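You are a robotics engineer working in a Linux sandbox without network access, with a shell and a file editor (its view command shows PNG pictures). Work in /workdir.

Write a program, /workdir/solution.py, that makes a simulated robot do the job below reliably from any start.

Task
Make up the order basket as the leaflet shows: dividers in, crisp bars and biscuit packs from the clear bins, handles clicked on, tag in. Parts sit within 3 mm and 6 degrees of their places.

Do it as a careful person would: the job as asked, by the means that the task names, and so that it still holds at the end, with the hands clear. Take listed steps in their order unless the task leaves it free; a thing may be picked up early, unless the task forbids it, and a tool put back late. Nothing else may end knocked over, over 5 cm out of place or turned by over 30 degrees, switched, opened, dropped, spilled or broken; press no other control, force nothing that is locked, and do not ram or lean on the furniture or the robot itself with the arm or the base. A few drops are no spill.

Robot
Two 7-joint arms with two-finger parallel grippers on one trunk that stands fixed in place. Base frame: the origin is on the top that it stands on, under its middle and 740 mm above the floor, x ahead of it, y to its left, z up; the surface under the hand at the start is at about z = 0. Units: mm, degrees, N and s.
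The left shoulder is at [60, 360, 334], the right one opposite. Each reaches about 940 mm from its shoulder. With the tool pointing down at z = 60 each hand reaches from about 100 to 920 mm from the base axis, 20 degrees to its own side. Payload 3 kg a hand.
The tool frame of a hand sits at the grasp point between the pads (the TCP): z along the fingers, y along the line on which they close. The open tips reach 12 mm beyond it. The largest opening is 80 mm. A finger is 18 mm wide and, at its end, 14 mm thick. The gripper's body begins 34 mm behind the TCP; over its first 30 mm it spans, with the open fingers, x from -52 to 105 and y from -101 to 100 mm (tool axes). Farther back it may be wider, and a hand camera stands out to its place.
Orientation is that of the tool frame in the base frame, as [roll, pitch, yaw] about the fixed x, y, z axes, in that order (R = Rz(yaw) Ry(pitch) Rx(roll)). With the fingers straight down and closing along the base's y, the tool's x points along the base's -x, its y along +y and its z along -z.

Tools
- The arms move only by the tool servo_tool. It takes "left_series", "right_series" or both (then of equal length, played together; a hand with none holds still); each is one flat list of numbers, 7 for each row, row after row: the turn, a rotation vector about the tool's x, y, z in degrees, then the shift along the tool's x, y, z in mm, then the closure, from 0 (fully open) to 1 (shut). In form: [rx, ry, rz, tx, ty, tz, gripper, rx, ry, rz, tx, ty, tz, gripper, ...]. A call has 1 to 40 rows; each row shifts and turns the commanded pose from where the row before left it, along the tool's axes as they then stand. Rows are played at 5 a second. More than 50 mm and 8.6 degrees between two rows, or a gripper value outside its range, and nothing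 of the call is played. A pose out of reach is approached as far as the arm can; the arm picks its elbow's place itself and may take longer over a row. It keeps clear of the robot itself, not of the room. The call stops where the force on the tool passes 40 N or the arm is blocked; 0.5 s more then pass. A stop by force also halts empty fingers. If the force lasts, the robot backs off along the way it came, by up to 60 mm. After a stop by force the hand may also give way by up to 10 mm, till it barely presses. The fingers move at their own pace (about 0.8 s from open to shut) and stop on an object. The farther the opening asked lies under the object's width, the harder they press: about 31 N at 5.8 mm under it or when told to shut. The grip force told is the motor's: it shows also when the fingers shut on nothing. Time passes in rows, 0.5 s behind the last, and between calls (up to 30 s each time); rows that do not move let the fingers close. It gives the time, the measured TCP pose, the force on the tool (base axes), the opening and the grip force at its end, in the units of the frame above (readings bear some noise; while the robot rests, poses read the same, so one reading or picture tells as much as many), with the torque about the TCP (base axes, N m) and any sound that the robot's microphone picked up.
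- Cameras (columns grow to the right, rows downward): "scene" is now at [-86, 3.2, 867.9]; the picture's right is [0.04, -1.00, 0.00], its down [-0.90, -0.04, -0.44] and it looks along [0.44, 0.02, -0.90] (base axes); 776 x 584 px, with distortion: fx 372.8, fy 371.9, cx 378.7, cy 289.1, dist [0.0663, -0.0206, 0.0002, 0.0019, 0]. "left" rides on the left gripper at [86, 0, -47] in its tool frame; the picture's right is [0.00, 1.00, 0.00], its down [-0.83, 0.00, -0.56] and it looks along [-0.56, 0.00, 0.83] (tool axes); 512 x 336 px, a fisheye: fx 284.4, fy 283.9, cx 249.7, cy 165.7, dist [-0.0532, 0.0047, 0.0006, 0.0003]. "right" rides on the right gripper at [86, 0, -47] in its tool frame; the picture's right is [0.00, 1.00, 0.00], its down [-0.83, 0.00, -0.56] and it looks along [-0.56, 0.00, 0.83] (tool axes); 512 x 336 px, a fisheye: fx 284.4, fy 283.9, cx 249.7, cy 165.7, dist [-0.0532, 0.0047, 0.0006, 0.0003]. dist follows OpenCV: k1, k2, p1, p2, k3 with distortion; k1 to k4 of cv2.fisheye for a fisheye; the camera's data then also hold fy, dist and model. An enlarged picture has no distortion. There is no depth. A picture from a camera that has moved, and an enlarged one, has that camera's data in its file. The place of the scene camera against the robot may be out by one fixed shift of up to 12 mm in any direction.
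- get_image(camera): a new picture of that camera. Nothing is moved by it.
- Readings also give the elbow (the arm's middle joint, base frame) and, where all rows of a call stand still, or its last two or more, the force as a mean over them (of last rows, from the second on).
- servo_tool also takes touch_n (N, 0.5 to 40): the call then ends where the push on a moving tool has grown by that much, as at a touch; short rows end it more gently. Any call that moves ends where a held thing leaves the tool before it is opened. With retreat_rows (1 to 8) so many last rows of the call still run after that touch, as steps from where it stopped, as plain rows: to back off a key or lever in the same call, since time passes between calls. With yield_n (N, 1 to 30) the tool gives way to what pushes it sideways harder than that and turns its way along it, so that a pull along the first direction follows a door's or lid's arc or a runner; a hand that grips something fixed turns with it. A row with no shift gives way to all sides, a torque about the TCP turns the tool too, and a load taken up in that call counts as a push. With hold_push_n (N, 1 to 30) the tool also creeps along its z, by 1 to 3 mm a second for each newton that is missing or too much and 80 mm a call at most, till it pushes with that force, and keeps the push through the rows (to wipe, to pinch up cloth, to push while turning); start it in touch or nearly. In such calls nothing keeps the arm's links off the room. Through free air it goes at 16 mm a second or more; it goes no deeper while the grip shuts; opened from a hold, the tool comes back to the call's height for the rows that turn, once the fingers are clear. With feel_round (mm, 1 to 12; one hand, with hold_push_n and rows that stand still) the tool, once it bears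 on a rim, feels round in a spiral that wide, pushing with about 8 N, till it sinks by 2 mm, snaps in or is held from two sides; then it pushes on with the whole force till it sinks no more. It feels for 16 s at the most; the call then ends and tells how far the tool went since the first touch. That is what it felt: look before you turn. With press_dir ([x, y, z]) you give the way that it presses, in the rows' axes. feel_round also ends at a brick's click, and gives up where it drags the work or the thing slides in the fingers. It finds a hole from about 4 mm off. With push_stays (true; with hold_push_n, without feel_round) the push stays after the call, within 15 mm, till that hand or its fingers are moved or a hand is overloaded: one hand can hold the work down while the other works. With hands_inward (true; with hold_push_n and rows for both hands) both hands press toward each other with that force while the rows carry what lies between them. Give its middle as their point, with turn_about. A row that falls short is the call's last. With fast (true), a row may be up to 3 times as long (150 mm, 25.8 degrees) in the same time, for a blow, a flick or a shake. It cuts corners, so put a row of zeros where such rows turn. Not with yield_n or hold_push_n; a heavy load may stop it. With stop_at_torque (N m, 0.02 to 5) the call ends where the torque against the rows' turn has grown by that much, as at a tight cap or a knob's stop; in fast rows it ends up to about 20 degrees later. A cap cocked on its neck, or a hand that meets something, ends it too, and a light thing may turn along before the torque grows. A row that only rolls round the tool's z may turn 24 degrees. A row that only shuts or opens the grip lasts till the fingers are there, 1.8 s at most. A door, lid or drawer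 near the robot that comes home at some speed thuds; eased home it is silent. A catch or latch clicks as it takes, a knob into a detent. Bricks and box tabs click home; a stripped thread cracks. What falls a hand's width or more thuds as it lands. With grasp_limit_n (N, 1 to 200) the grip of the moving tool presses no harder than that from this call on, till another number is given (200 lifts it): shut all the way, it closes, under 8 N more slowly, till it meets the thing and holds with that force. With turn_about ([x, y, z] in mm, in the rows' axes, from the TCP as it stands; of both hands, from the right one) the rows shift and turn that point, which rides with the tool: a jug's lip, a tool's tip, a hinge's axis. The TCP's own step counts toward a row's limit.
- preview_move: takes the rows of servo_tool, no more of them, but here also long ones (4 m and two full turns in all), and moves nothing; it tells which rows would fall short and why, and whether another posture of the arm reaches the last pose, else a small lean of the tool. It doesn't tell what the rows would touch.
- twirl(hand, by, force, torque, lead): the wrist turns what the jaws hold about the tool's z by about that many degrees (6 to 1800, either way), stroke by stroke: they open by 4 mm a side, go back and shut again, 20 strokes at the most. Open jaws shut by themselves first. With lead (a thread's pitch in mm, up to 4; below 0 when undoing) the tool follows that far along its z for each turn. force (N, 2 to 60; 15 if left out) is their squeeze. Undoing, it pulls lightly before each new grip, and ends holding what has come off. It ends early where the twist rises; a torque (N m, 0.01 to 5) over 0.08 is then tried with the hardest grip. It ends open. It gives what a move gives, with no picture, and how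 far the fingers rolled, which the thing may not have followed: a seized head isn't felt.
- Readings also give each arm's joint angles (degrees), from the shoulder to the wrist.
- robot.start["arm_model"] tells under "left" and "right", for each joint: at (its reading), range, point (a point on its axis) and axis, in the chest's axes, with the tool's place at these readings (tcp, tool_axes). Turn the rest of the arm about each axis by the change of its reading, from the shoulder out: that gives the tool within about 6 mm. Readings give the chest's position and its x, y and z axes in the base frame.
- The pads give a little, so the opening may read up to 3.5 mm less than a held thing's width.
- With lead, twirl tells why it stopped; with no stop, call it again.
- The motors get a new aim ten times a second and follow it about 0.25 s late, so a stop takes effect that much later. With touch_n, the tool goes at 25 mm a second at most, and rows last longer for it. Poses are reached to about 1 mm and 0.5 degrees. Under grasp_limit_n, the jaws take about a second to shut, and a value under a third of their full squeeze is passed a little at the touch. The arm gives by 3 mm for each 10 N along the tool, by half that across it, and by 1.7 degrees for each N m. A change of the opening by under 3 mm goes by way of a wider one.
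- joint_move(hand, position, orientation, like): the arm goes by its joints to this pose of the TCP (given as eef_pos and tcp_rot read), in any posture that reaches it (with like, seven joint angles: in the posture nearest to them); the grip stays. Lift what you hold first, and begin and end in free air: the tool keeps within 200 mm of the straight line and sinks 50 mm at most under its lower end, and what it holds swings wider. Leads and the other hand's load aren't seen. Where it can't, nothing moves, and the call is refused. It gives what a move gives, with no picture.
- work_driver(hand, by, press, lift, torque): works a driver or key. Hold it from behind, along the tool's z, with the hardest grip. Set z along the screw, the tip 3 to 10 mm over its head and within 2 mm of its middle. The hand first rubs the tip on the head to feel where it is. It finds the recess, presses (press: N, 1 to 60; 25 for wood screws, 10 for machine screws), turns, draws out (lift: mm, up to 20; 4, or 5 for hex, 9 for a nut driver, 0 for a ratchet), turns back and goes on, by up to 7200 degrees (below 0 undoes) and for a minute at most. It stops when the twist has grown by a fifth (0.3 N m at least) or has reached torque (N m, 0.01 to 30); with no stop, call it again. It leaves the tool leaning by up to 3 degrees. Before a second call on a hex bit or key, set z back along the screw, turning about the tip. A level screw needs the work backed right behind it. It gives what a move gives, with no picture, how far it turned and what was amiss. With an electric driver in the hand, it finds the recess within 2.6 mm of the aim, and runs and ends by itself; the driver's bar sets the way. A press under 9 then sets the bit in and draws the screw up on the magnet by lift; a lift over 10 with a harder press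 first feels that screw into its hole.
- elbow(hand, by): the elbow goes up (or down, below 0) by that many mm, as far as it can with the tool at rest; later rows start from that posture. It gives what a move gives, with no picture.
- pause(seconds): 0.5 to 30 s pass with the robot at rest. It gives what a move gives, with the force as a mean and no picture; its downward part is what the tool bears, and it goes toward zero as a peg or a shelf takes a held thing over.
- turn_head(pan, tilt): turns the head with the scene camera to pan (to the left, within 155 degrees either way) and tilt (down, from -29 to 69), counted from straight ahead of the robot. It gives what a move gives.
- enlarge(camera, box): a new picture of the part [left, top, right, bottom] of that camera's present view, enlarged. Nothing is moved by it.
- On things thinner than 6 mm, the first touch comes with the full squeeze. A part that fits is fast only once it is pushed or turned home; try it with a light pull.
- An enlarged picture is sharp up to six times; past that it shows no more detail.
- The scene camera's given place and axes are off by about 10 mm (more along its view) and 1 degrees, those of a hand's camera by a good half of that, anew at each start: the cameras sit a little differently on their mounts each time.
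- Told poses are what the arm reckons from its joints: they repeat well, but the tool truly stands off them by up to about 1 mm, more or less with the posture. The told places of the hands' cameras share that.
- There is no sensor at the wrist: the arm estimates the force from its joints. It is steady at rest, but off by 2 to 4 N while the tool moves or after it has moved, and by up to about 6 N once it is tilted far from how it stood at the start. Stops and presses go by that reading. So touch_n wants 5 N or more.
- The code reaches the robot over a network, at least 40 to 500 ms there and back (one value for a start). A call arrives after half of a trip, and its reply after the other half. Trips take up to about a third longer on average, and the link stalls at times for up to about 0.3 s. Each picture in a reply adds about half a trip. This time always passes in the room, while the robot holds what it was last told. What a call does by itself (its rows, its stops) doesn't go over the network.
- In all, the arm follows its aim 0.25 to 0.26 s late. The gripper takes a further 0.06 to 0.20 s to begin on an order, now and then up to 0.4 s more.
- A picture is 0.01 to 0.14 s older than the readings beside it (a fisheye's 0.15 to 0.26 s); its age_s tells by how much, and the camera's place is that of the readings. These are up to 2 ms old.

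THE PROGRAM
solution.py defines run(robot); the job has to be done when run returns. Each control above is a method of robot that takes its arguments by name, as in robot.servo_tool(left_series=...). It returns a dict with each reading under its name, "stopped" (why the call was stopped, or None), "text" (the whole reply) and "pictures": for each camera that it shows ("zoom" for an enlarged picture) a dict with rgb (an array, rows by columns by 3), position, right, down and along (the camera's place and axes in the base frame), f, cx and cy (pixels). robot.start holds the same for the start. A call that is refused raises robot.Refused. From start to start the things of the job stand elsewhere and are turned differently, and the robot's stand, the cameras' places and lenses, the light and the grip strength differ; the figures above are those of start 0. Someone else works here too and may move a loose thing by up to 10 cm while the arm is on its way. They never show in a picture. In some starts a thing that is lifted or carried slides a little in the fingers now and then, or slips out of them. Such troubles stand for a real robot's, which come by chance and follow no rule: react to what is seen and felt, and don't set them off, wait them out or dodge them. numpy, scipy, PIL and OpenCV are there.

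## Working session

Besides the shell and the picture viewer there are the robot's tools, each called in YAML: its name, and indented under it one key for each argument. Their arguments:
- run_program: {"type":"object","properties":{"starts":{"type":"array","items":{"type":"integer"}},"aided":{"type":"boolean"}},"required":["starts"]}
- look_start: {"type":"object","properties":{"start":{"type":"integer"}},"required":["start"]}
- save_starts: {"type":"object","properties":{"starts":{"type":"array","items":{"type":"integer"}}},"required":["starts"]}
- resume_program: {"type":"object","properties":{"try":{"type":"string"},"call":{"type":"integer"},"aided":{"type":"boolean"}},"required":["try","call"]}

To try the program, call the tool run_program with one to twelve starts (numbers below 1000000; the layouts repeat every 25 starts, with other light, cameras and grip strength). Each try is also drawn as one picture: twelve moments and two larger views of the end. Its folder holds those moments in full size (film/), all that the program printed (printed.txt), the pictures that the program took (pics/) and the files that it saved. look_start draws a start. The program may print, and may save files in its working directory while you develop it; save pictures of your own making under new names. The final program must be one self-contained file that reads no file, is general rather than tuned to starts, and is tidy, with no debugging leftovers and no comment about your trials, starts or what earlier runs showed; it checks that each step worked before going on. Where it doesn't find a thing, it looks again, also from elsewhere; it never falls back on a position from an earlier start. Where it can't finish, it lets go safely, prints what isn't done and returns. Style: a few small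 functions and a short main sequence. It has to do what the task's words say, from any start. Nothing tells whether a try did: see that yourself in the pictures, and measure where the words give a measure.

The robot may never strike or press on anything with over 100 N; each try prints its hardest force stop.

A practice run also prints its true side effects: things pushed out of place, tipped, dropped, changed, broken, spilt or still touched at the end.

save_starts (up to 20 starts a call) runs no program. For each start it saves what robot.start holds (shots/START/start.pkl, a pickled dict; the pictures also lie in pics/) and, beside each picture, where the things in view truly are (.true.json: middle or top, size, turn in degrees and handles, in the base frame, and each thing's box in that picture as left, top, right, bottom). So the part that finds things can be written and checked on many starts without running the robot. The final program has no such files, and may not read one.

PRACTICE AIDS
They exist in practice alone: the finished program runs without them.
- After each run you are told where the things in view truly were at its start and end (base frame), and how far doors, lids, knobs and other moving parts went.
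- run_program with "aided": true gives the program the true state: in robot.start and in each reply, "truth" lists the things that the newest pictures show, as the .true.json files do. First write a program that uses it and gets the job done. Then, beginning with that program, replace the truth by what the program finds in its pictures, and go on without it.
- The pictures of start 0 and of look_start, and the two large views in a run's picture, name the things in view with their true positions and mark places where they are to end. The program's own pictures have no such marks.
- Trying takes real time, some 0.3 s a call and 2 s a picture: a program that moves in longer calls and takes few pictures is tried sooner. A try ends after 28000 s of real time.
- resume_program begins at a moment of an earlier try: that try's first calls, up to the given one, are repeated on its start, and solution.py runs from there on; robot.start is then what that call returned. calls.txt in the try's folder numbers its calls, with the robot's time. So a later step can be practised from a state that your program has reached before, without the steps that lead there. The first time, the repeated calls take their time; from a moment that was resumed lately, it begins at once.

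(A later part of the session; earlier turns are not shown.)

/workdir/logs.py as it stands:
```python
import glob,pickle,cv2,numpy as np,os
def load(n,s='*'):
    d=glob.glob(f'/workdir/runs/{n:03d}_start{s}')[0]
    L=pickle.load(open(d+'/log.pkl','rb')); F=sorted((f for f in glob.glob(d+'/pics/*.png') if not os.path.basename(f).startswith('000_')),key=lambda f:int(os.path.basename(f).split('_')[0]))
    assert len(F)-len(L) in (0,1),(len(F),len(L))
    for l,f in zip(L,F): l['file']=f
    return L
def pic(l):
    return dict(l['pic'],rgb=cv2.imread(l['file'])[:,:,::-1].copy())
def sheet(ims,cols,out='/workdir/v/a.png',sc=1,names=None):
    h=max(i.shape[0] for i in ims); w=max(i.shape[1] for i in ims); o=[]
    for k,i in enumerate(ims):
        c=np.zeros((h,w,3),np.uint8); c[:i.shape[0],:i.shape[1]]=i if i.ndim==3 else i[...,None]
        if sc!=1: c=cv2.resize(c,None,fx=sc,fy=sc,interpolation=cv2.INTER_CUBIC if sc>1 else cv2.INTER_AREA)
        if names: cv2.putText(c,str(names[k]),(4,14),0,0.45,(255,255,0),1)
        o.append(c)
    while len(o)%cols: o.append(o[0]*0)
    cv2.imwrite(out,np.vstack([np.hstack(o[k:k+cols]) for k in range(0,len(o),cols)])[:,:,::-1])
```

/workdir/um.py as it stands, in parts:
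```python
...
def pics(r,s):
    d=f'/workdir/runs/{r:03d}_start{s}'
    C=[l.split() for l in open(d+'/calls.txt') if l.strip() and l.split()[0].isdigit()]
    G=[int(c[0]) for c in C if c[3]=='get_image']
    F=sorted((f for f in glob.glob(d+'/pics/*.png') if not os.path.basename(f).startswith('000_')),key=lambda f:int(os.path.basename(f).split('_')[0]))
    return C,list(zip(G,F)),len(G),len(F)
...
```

```bash
cd /workdir && python3 score.py <<E
3011 321 -287 -94 326 -208 176 317 -366 176 403 -293 -94 319 -308 -94 323 -269 86 317 -344 -93 324 -230 -94 294 -159 176 363 -164 176 348 -415 177 279 -412 176 325 -232 -93 318 -343 86
3013 268 -393 -107 291 -318 163 245 -469 -17 345 -418 -107 252 -447 -107 284 -340 73 262 -412 -107 273 -375 73 337 -284 -17 273 -264 161 199 -503 -18 263 -524 -17 251 -447 73 284 -340 73
3018 354 -394 -90 355 -315 179 354 -472 180 436 -395 -90 353 -375 -90 354 -449 88 354 -413 -91 354 -336 90 321 -268 -1 389 -267 -2 320 -520 179 387 -520 -1 355 -338 90 354 -450 -90
3020 318 -89 -91 319 -10 -1 317 -167 -1 399 -90 -91 318 -71 89 317 -33 -92 319 -108 89 317 -145 -90 285 38 0 353 36 -180 281 -216 178 349 -216 179 319 -33 -90 317 -145 -91
3023 325 -298 -89 325 -219 -179 327 -376 1 406 -296 -89 325 -279 -89 324 -241 90 326 -318 -89 324 -353 90 290 -172 -179 358 -170 -179 360 -421 -180 291 -424 1 324 -242 -89 326 -353 -89
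E
cmp solution.py final_046.py && echo same; ls runs/047_start3023 runs/046_start3003; cat runs/047_start3023/printed.txt | head -20
```

```text
3011 OK  worst 2.3 mm 1 deg | div 0.6/0.9  tag 1.0  bar 2.3/0.6/0.9/1.5  milk 1.7/0.6  peach 1.0/1.3  handle 0.6/0.4
3013 OK  worst 1.3 mm 2 deg | div 0.2/0.5  tag 0.9  bar 0.8/0.6/0.8/0.5  milk 1.2/1.3  peach 1.1/0.3  handle 0.4/0.4
3018 OK  worst 1.9 mm 2 deg | div 0.3/1.1  tag 0.9  bar 1.4/1.3/0.3/1.9  milk 0.1/1.2  peach 0.4/0.7  handle 0.4/0.1
3020 OK  worst 1.9 mm 1 deg | div 0.3/1.0  tag 0.3  bar 0.8/1.9/1.3/0.2  milk 1.1/1.1  peach 1.9/1.1  handle 0.1/0.1
3023 OK  worst 2.5 mm 1 deg | div 1.3/0.9  tag 0.4  bar 0.2/0.5/1.6/2.3  milk 1.1/1.6  peach 2.5/2.3  handle 0.3/0.8
same
runs/046_start3003:
calls.txt
film
film.png
pics
printed.txt
solution.py

runs/047_start3023:
calls.txt
film
film.png
pics
printed.txt
solution.py
Step 6: the arm was stopped: out of reach
Step 6: the arm was stopped: out of reach
The basket is made up.
```

View /workdir/runs/047_start3023/film.png

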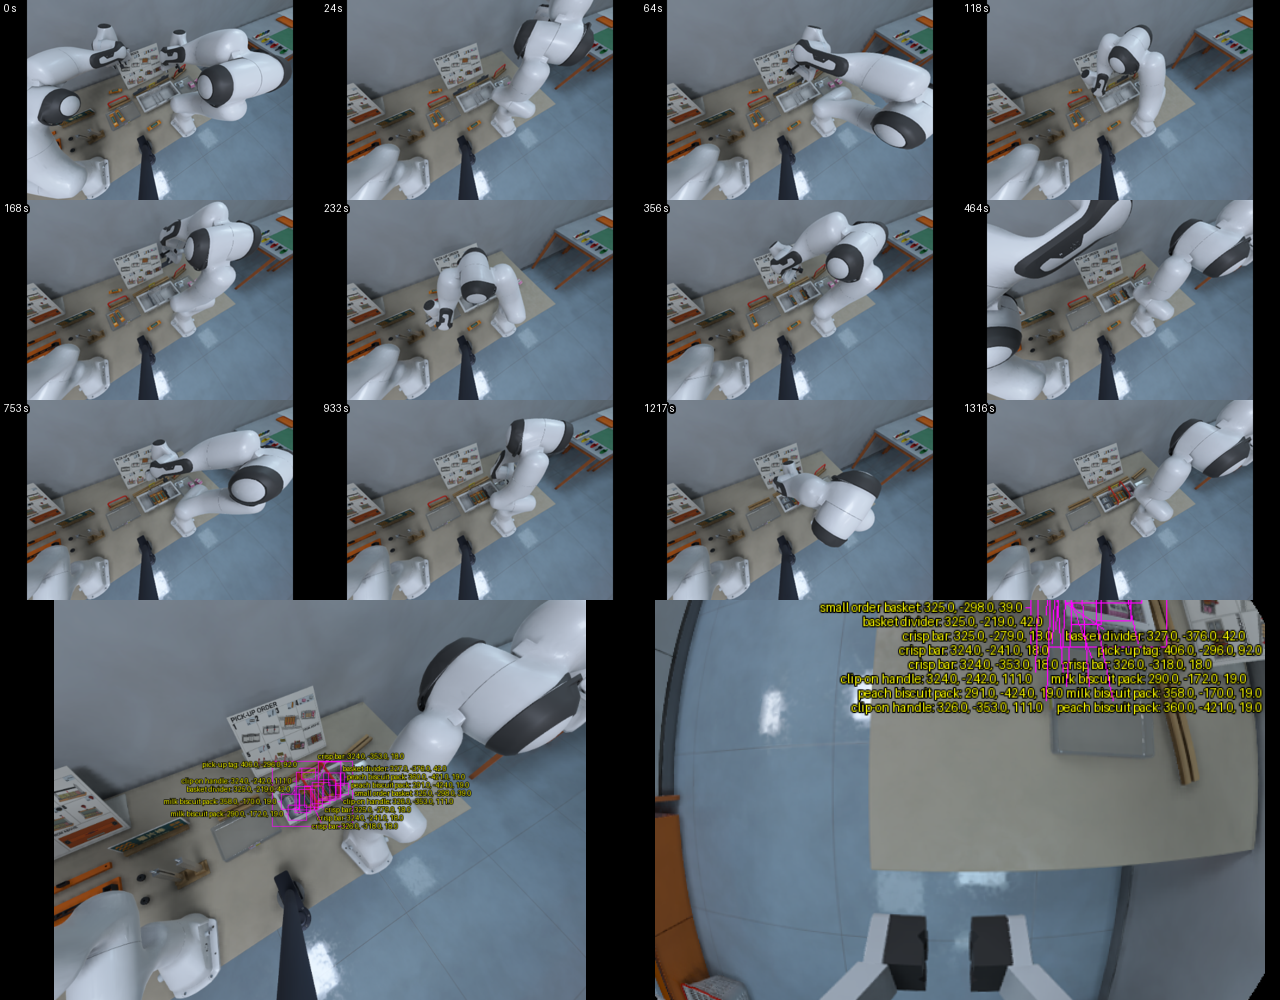

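```bash
cd /workdir && head -5 runs/047_start3020/calls.txt | cut -c1-250; for d in runs/046_start* runs/047_start*; do echo "$d thud:$(grep -ci thud $d/calls.txt) left:$(grep -ciE 'slip|left the|leaves' $d/calls.txt)"; done; echo; grep -nE 'open\(|pickle|truth|imwrite|\.save|import os|start [0-9]|trial|debug|TODO|print\(' solution.py; echo; grep -n '#' solution.py | cut -c1-170; sed -n 1,30p solution.py; sed -n 1525,1620p solution.py
```

```text
1 1.6 s servo_tool
2 2.8 s servo_tool
3 5.8 s joint_move
4 8.0 s joint_move
5 10.4 s joint_move
runs/046_start3001 thud:0 left:0
runs/046_start3003 thud:0 left:0
runs/046_start3005 thud:0 left:0
runs/046_start3007 thud:0 left:0
runs/046_start3009 thud:0 left:0
runs/047_start3011 thud:0 left:0
runs/047_start3013 thud:0 left:0
runs/047_start3018 thud:0 left:0
runs/047_start3020 thud:0 left:0
runs/047_start3023 thud:0 left:0

1537:        print("Step %d: %s" % (step + 1, trouble))
1612:        print("Stopped:", trouble)
1616:        print("The hand could not be taken away:", trouble)
1618:    print("Not done: " + ", ".join(left) if left else "The basket is made up.")

26:# ---------------------------------------------------------------------------------- geometry
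85:# ------------------------------------------------------------------------ the things of the job
90:    solids: list                # boxes in its own frame: (middle, half size)
91:    rests_at: float = 0.0       # height of its foot on the table, in a bin or in its holder
92:    width: float = 0.0          # between the pads
93:    grips: tuple = ()           # grasp points: place along its length, height and cost
94:    stands: bool = False        # it stands in a holder and is put into a slot
111:BYSTANDERS = ("posts", "board")     # tall things of the next job on the table
114:BAR_FOOT = 41.0                 # half the length of a bar's flat underside
136:# The leaflet's steps: each part's place in the basket, whose y points to the tag's pocket.
162:    votes: float = 0.0          # how sure the pictures are of it
163:    tries: int = 0              # how often a hand went for it
182:# ------------------------------------------------------------------------------------- seeing
184:# Colours are (red over green, blue over green, lightness), in logarithms against the gripper's white.
185:# A paint has a cue, which is about 1 higher on it than around it, and its least and greatest colour.
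201:CAMERA = frame(86, 0, -47, pitch=-34.2) @ frame(yaw=90)      # in the tool's frame; z along the view
237:# What each kind looks like: convex bodies and their paints.
349:    shown: float        # the share of the outline that is in view
350:    support: float      # the share of that on which the picture has a fitting edge
351:    firmness: float     # the same for its sides or for its ends, whichever is less
353:    label: float = 1.0  # for a pack, how well its label fits
543:# --------------------------------------------------------------------------------------- arms
547:WRIST = 207.0               # behind the TCP
549:SHOULDER = [block(frame(), (70, 0, 0), 86), block(frame(z=-167), (0, 0, 167), 86)]      # x along its hinge
831:# ----------------------------------------------------------------------------------- planning
836:    grip: np.ndarray            # the tool in the part's frame, before it is pitched
849:    clear: np.ndarray           # straight above low
850:    tops: list                  # where it may begin and end, high enough to travel
868:    grasp: tuple                # the thing, its hold, and the flip, skew and roll of the hand at the pick
1040:# ------------------------------------------------------------------------------- what is known
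1155:# ------------------------------------------------------------------------------------ the job
1176:    # -- looking round
1238:    # -- fetching
1355:    # -- putting in
1443:    # -- checking
1533:    # -- steps and troubles
"""Makes up the pick-up order basket: dividers, crisp bars, biscuit packs, handles, tag.

Lengths are in mm and angles in degrees; poses are 4 x 4 matrices. A thing's own frame lies under
its middle, with x along its length and z up.
"""
from dataclasses import dataclass
from functools import lru_cache
from itertools import chain, cycle, groupby, product

import cv2
import numpy as np
from numpy.linalg import inv, norm
from scipy.ndimage import maximum_filter
from scipy.spatial import ConvexHull
from scipy.spatial.transform import Rotation


class Trouble(Exception):
    """A step did not work out."""


class Missing(Trouble):
    """No part for a step is to be had."""


# ---------------------------------------------------------------------------------- geometry

def frame(x=0.0, y=0.0, z=0.0, yaw=0.0, pitch=0.0, roll=0.0):
    angles = np.radians([yaw, pitch, roll])
    (cy, cp, cr), (sy, sp, sr) = np.cos(angles).tolist(), np.sin(angles).tolist()
                    offset = inv(table.place(step)) @ table.placed[step].pose
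                    offsets[step].append([*offset[:2, 3], 0, heading(offset)])
            if all(len(seen) > 2 or len(seen) == 2 and norm(np.subtract(*seen)[:2]) < 2 for seen in offsets.values()):
                break
        for step in filter(offsets.get, steps):
            table.placed[step].pose = table.place(step) @ frame(*np.median(offsets[step], axis=0))
        return offsets

    # -- steps and troubles

    def recover(self, trouble, step):
        """Brings the working hand up; it keeps what it still holds."""
        print("Step %d: %s" % (step + 1, trouble))
        arm = self.arm
        self.failed_arms.append(arm)
        self.shunned += [self.way.low] if self.way else []
        self.way = None
        if arm.held and arm.opening < max(arm.hold.width - 6, 1.5):
            if norm((arm.pose - self.table.place(step))[:2, 3]) < 70:
                self.table.placed[step] = Thing(arm.held.kind, self.table.place(step))
            else:
                self.table.loose.append(arm.held)
            arm.held = None
        arm.move(raised(arm.pose, max(TRAVEL_HEIGHT + 80 * bool(arm.held) + 25 - arm.pose[2, 3], 1)), speed=100)

    def complete(self, step):
        """Does a step, with fresh tries after troubles; tells whether its part is in the basket."""
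        self.failed_arms, unsettled, searches = [], 0, 0
        for attempt in range(12):
            try:
                if self.arm.held and self.arm.failed_puts >= 2:
                    self.put_back(self.arm)
                if step not in self.table.placed:
                    if not self.arm.held:
                        self.pick(self.choose(step, attempt))
                    self.put(self.arm, step)
                self.settle(step)
                self.done.add(step)
                break
            except Trouble as trouble:
                self.recover(trouble, step)
                unsettled += step in self.table.placed
                searches += isinstance(trouble, Missing)
                if unsettled >= 4 or searches >= 5:
                    break
        return step in self.table.placed

    def refine(self, steps, slack=0.0):
        """Draws those of these bars or packs that a closer inspection finds off their places."""
        for attempt in range(4):
            seen = [step for step, offsets in self.inspect(steps).items() if offsets]
            off = [step for step in seen if self.table.is_off(step, max(slack, attempt / 5))]
            self.done = (self.done | {*seen}) - {step for step in off if self.table.is_off(step, 1.4)}
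            if not off or attempt == 3:
                return
            for step in off:
                try:
                    self.draw(self.table.placed[step], self.table.place(step))
                except Trouble as trouble:
                    self.recover(trouble, step)

    def make_up(self):
        """Does the steps in their order. Bars and packs are checked again before the handles, the packs in the end."""
        lying = []
        for kind, steps in groupby(range(len(ORDER)), key=lambda step: ORDER[step][0]):
            steps = list(steps)
            if not all(self.complete(step) for step in steps):
                return
            for earlier in {"peach": lying, "tag": lying[1:]}.get(kind, ()):
                self.refine(earlier, slack=0.5)
            if not KINDS[kind].stands:
                self.refine(steps)
                lying.append(steps)

    def leave(self):
        """Sets down what is still held and takes the hands away."""
        if self.arm.held:
            self.put_back(self.arm)
        self.arm.park(self.use(self.arm))


def run(robot):
    job = Job(robot)
    try:
        job.get_ready()
        job.make_up()
    except Trouble as trouble:
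        print("Stopped:", trouble)
    try:
        job.leave()
    except Trouble as trouble:
        print("The hand could not be taken away:", trouble)
    left = [kind for step, (kind, _) in enumerate(ORDER) if step not in job.done]
    print("Not done: " + ", ".join(left) if left else "The basket is made up.")
```

```bash
cd /workdir && cat um.py; for d in runs/047_start3020 runs/046_start3007 runs/046_start3001; do echo $d; ls $d/pics | wc -l; awk '{print}' $d/calls.txt | cut -c1-160 | grep -n -iE 'stop|touch' | head -5; done
```

```text
import glob,os,sys,cv2,json,numpy as np
from logs import sheet
def pics(r,s):
    d=f'/workdir/runs/{r:03d}_start{s}'
    C=[l.split() for l in open(d+'/calls.txt') if l.strip() and l.split()[0].isdigit()]
    G=[int(c[0]) for c in C if c[3]=='get_image']
    F=sorted((f for f in glob.glob(d+'/pics/*.png') if not os.path.basename(f).startswith('000_')),key=lambda f:int(os.path.basename(f).split('_')[0]))
    return C,list(zip(G,F)),len(G),len(F)
if __name__=='__main__':
    ims=[];names=[]
    for a in sys.argv[1:]:
        r,s,lo,hi=map(int,a.split(':')); C,P,g,f=pics(r,s)
        for n,fn in P:
            if lo<=n<=hi: ims.append(cv2.imread(fn)[:,:,::-1]); names.append(f'{s}:{n}')
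    print(names); sheet(ims,3,names=names,sc=1)
runs/047_start3020
194
runs/046_start3007
188
runs/046_start3001
182
```

```bash
cd /workdir && python3 - <<'E'
from um import pics
import json
C,P,g,f=pics(47,3020)
print(g,f)
for n,fn in P:
    if 200<=n<=360:
        j=json.load(open(fn[:-4]+'.json'))
        print(n,C[n-1][1],fn.split('/')[-1],[round(x) for x in j['position']])
E
```

```text
94 94
200 563.5 239_left.png [587, 352, 272]
208 579.6 248_left.png [246, -107, 321]
214 592.5 254_left.png [245, -108, 322]
216 594.5 256_left.png [252, -127, 333]
218 599.6 258_left.png [380, -52, 332]
250 669.9 292_right.png [372, -140, 336]
253 677.8 296_right.png [265, -37, 336]
266 704.7 309_right.png [374, -138, 336]
269 712.3 312_right.png [265, -36, 336]
276 732.9 320_left.png [79, -94, 275]
281 754.2 325_left.png [173, -185, 274]
290 800.3 336_left.png [206, -63, 275]
298 824.6 344_left.png [183, -200, 274]
307 840.2 353_left.png [354, 122, 274]
313 848.9 360_left.png [353, 121, 275]
325 872.8 372_right.png [356, -53, 278]
331 912.3 379_right.png [218, -350, 215]
341 941.9 389_right.png [323, -409, 315]
350 957.7 399_right.png [286, 50, 315]
356 967.3 405_right.png [287, 50, 315]
```

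View /workdir/runs/047_start3020/film.png

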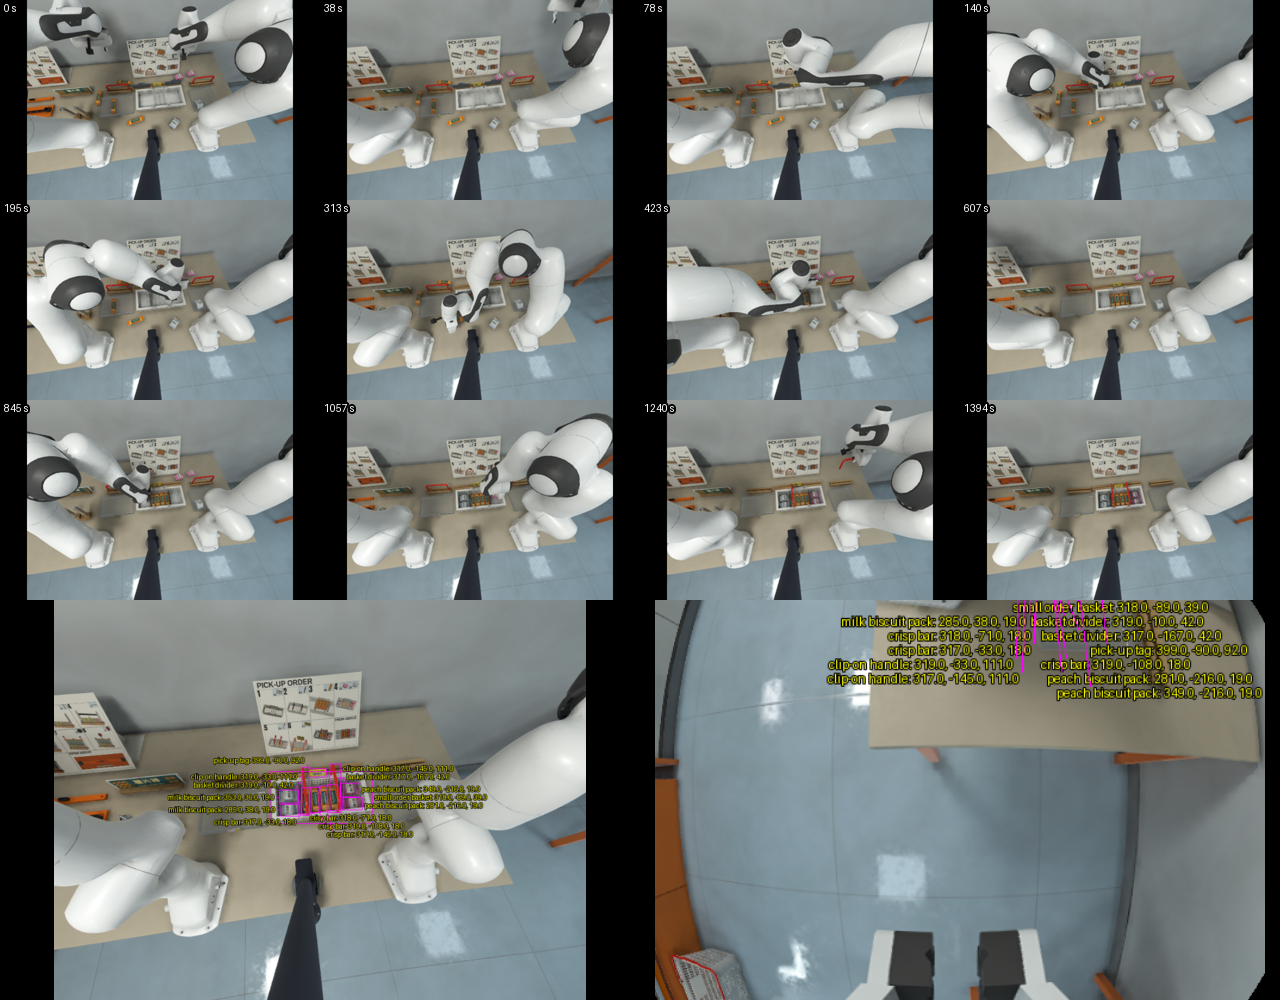

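```bash
cd /workdir && rm -f v/a.png && python3 um.py 47:3020:276:313; cmp solution.py runs/047_start3020/solution.py && cmp solution.py runs/046_start3001/solution.py && echo identical
```

```text
['3020:276', '3020:281', '3020:290', '3020:298', '3020:307', '3020:313']
identical
```

View /workdir/v/a.png

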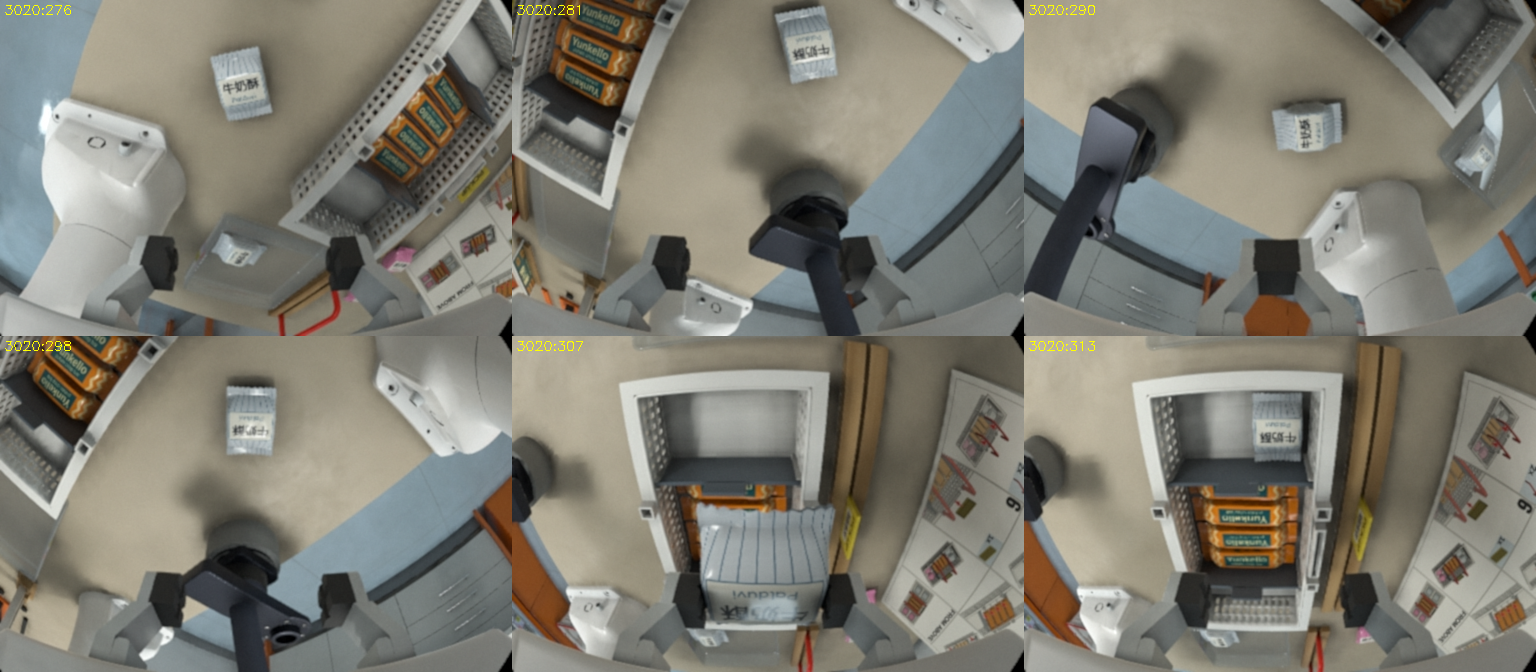

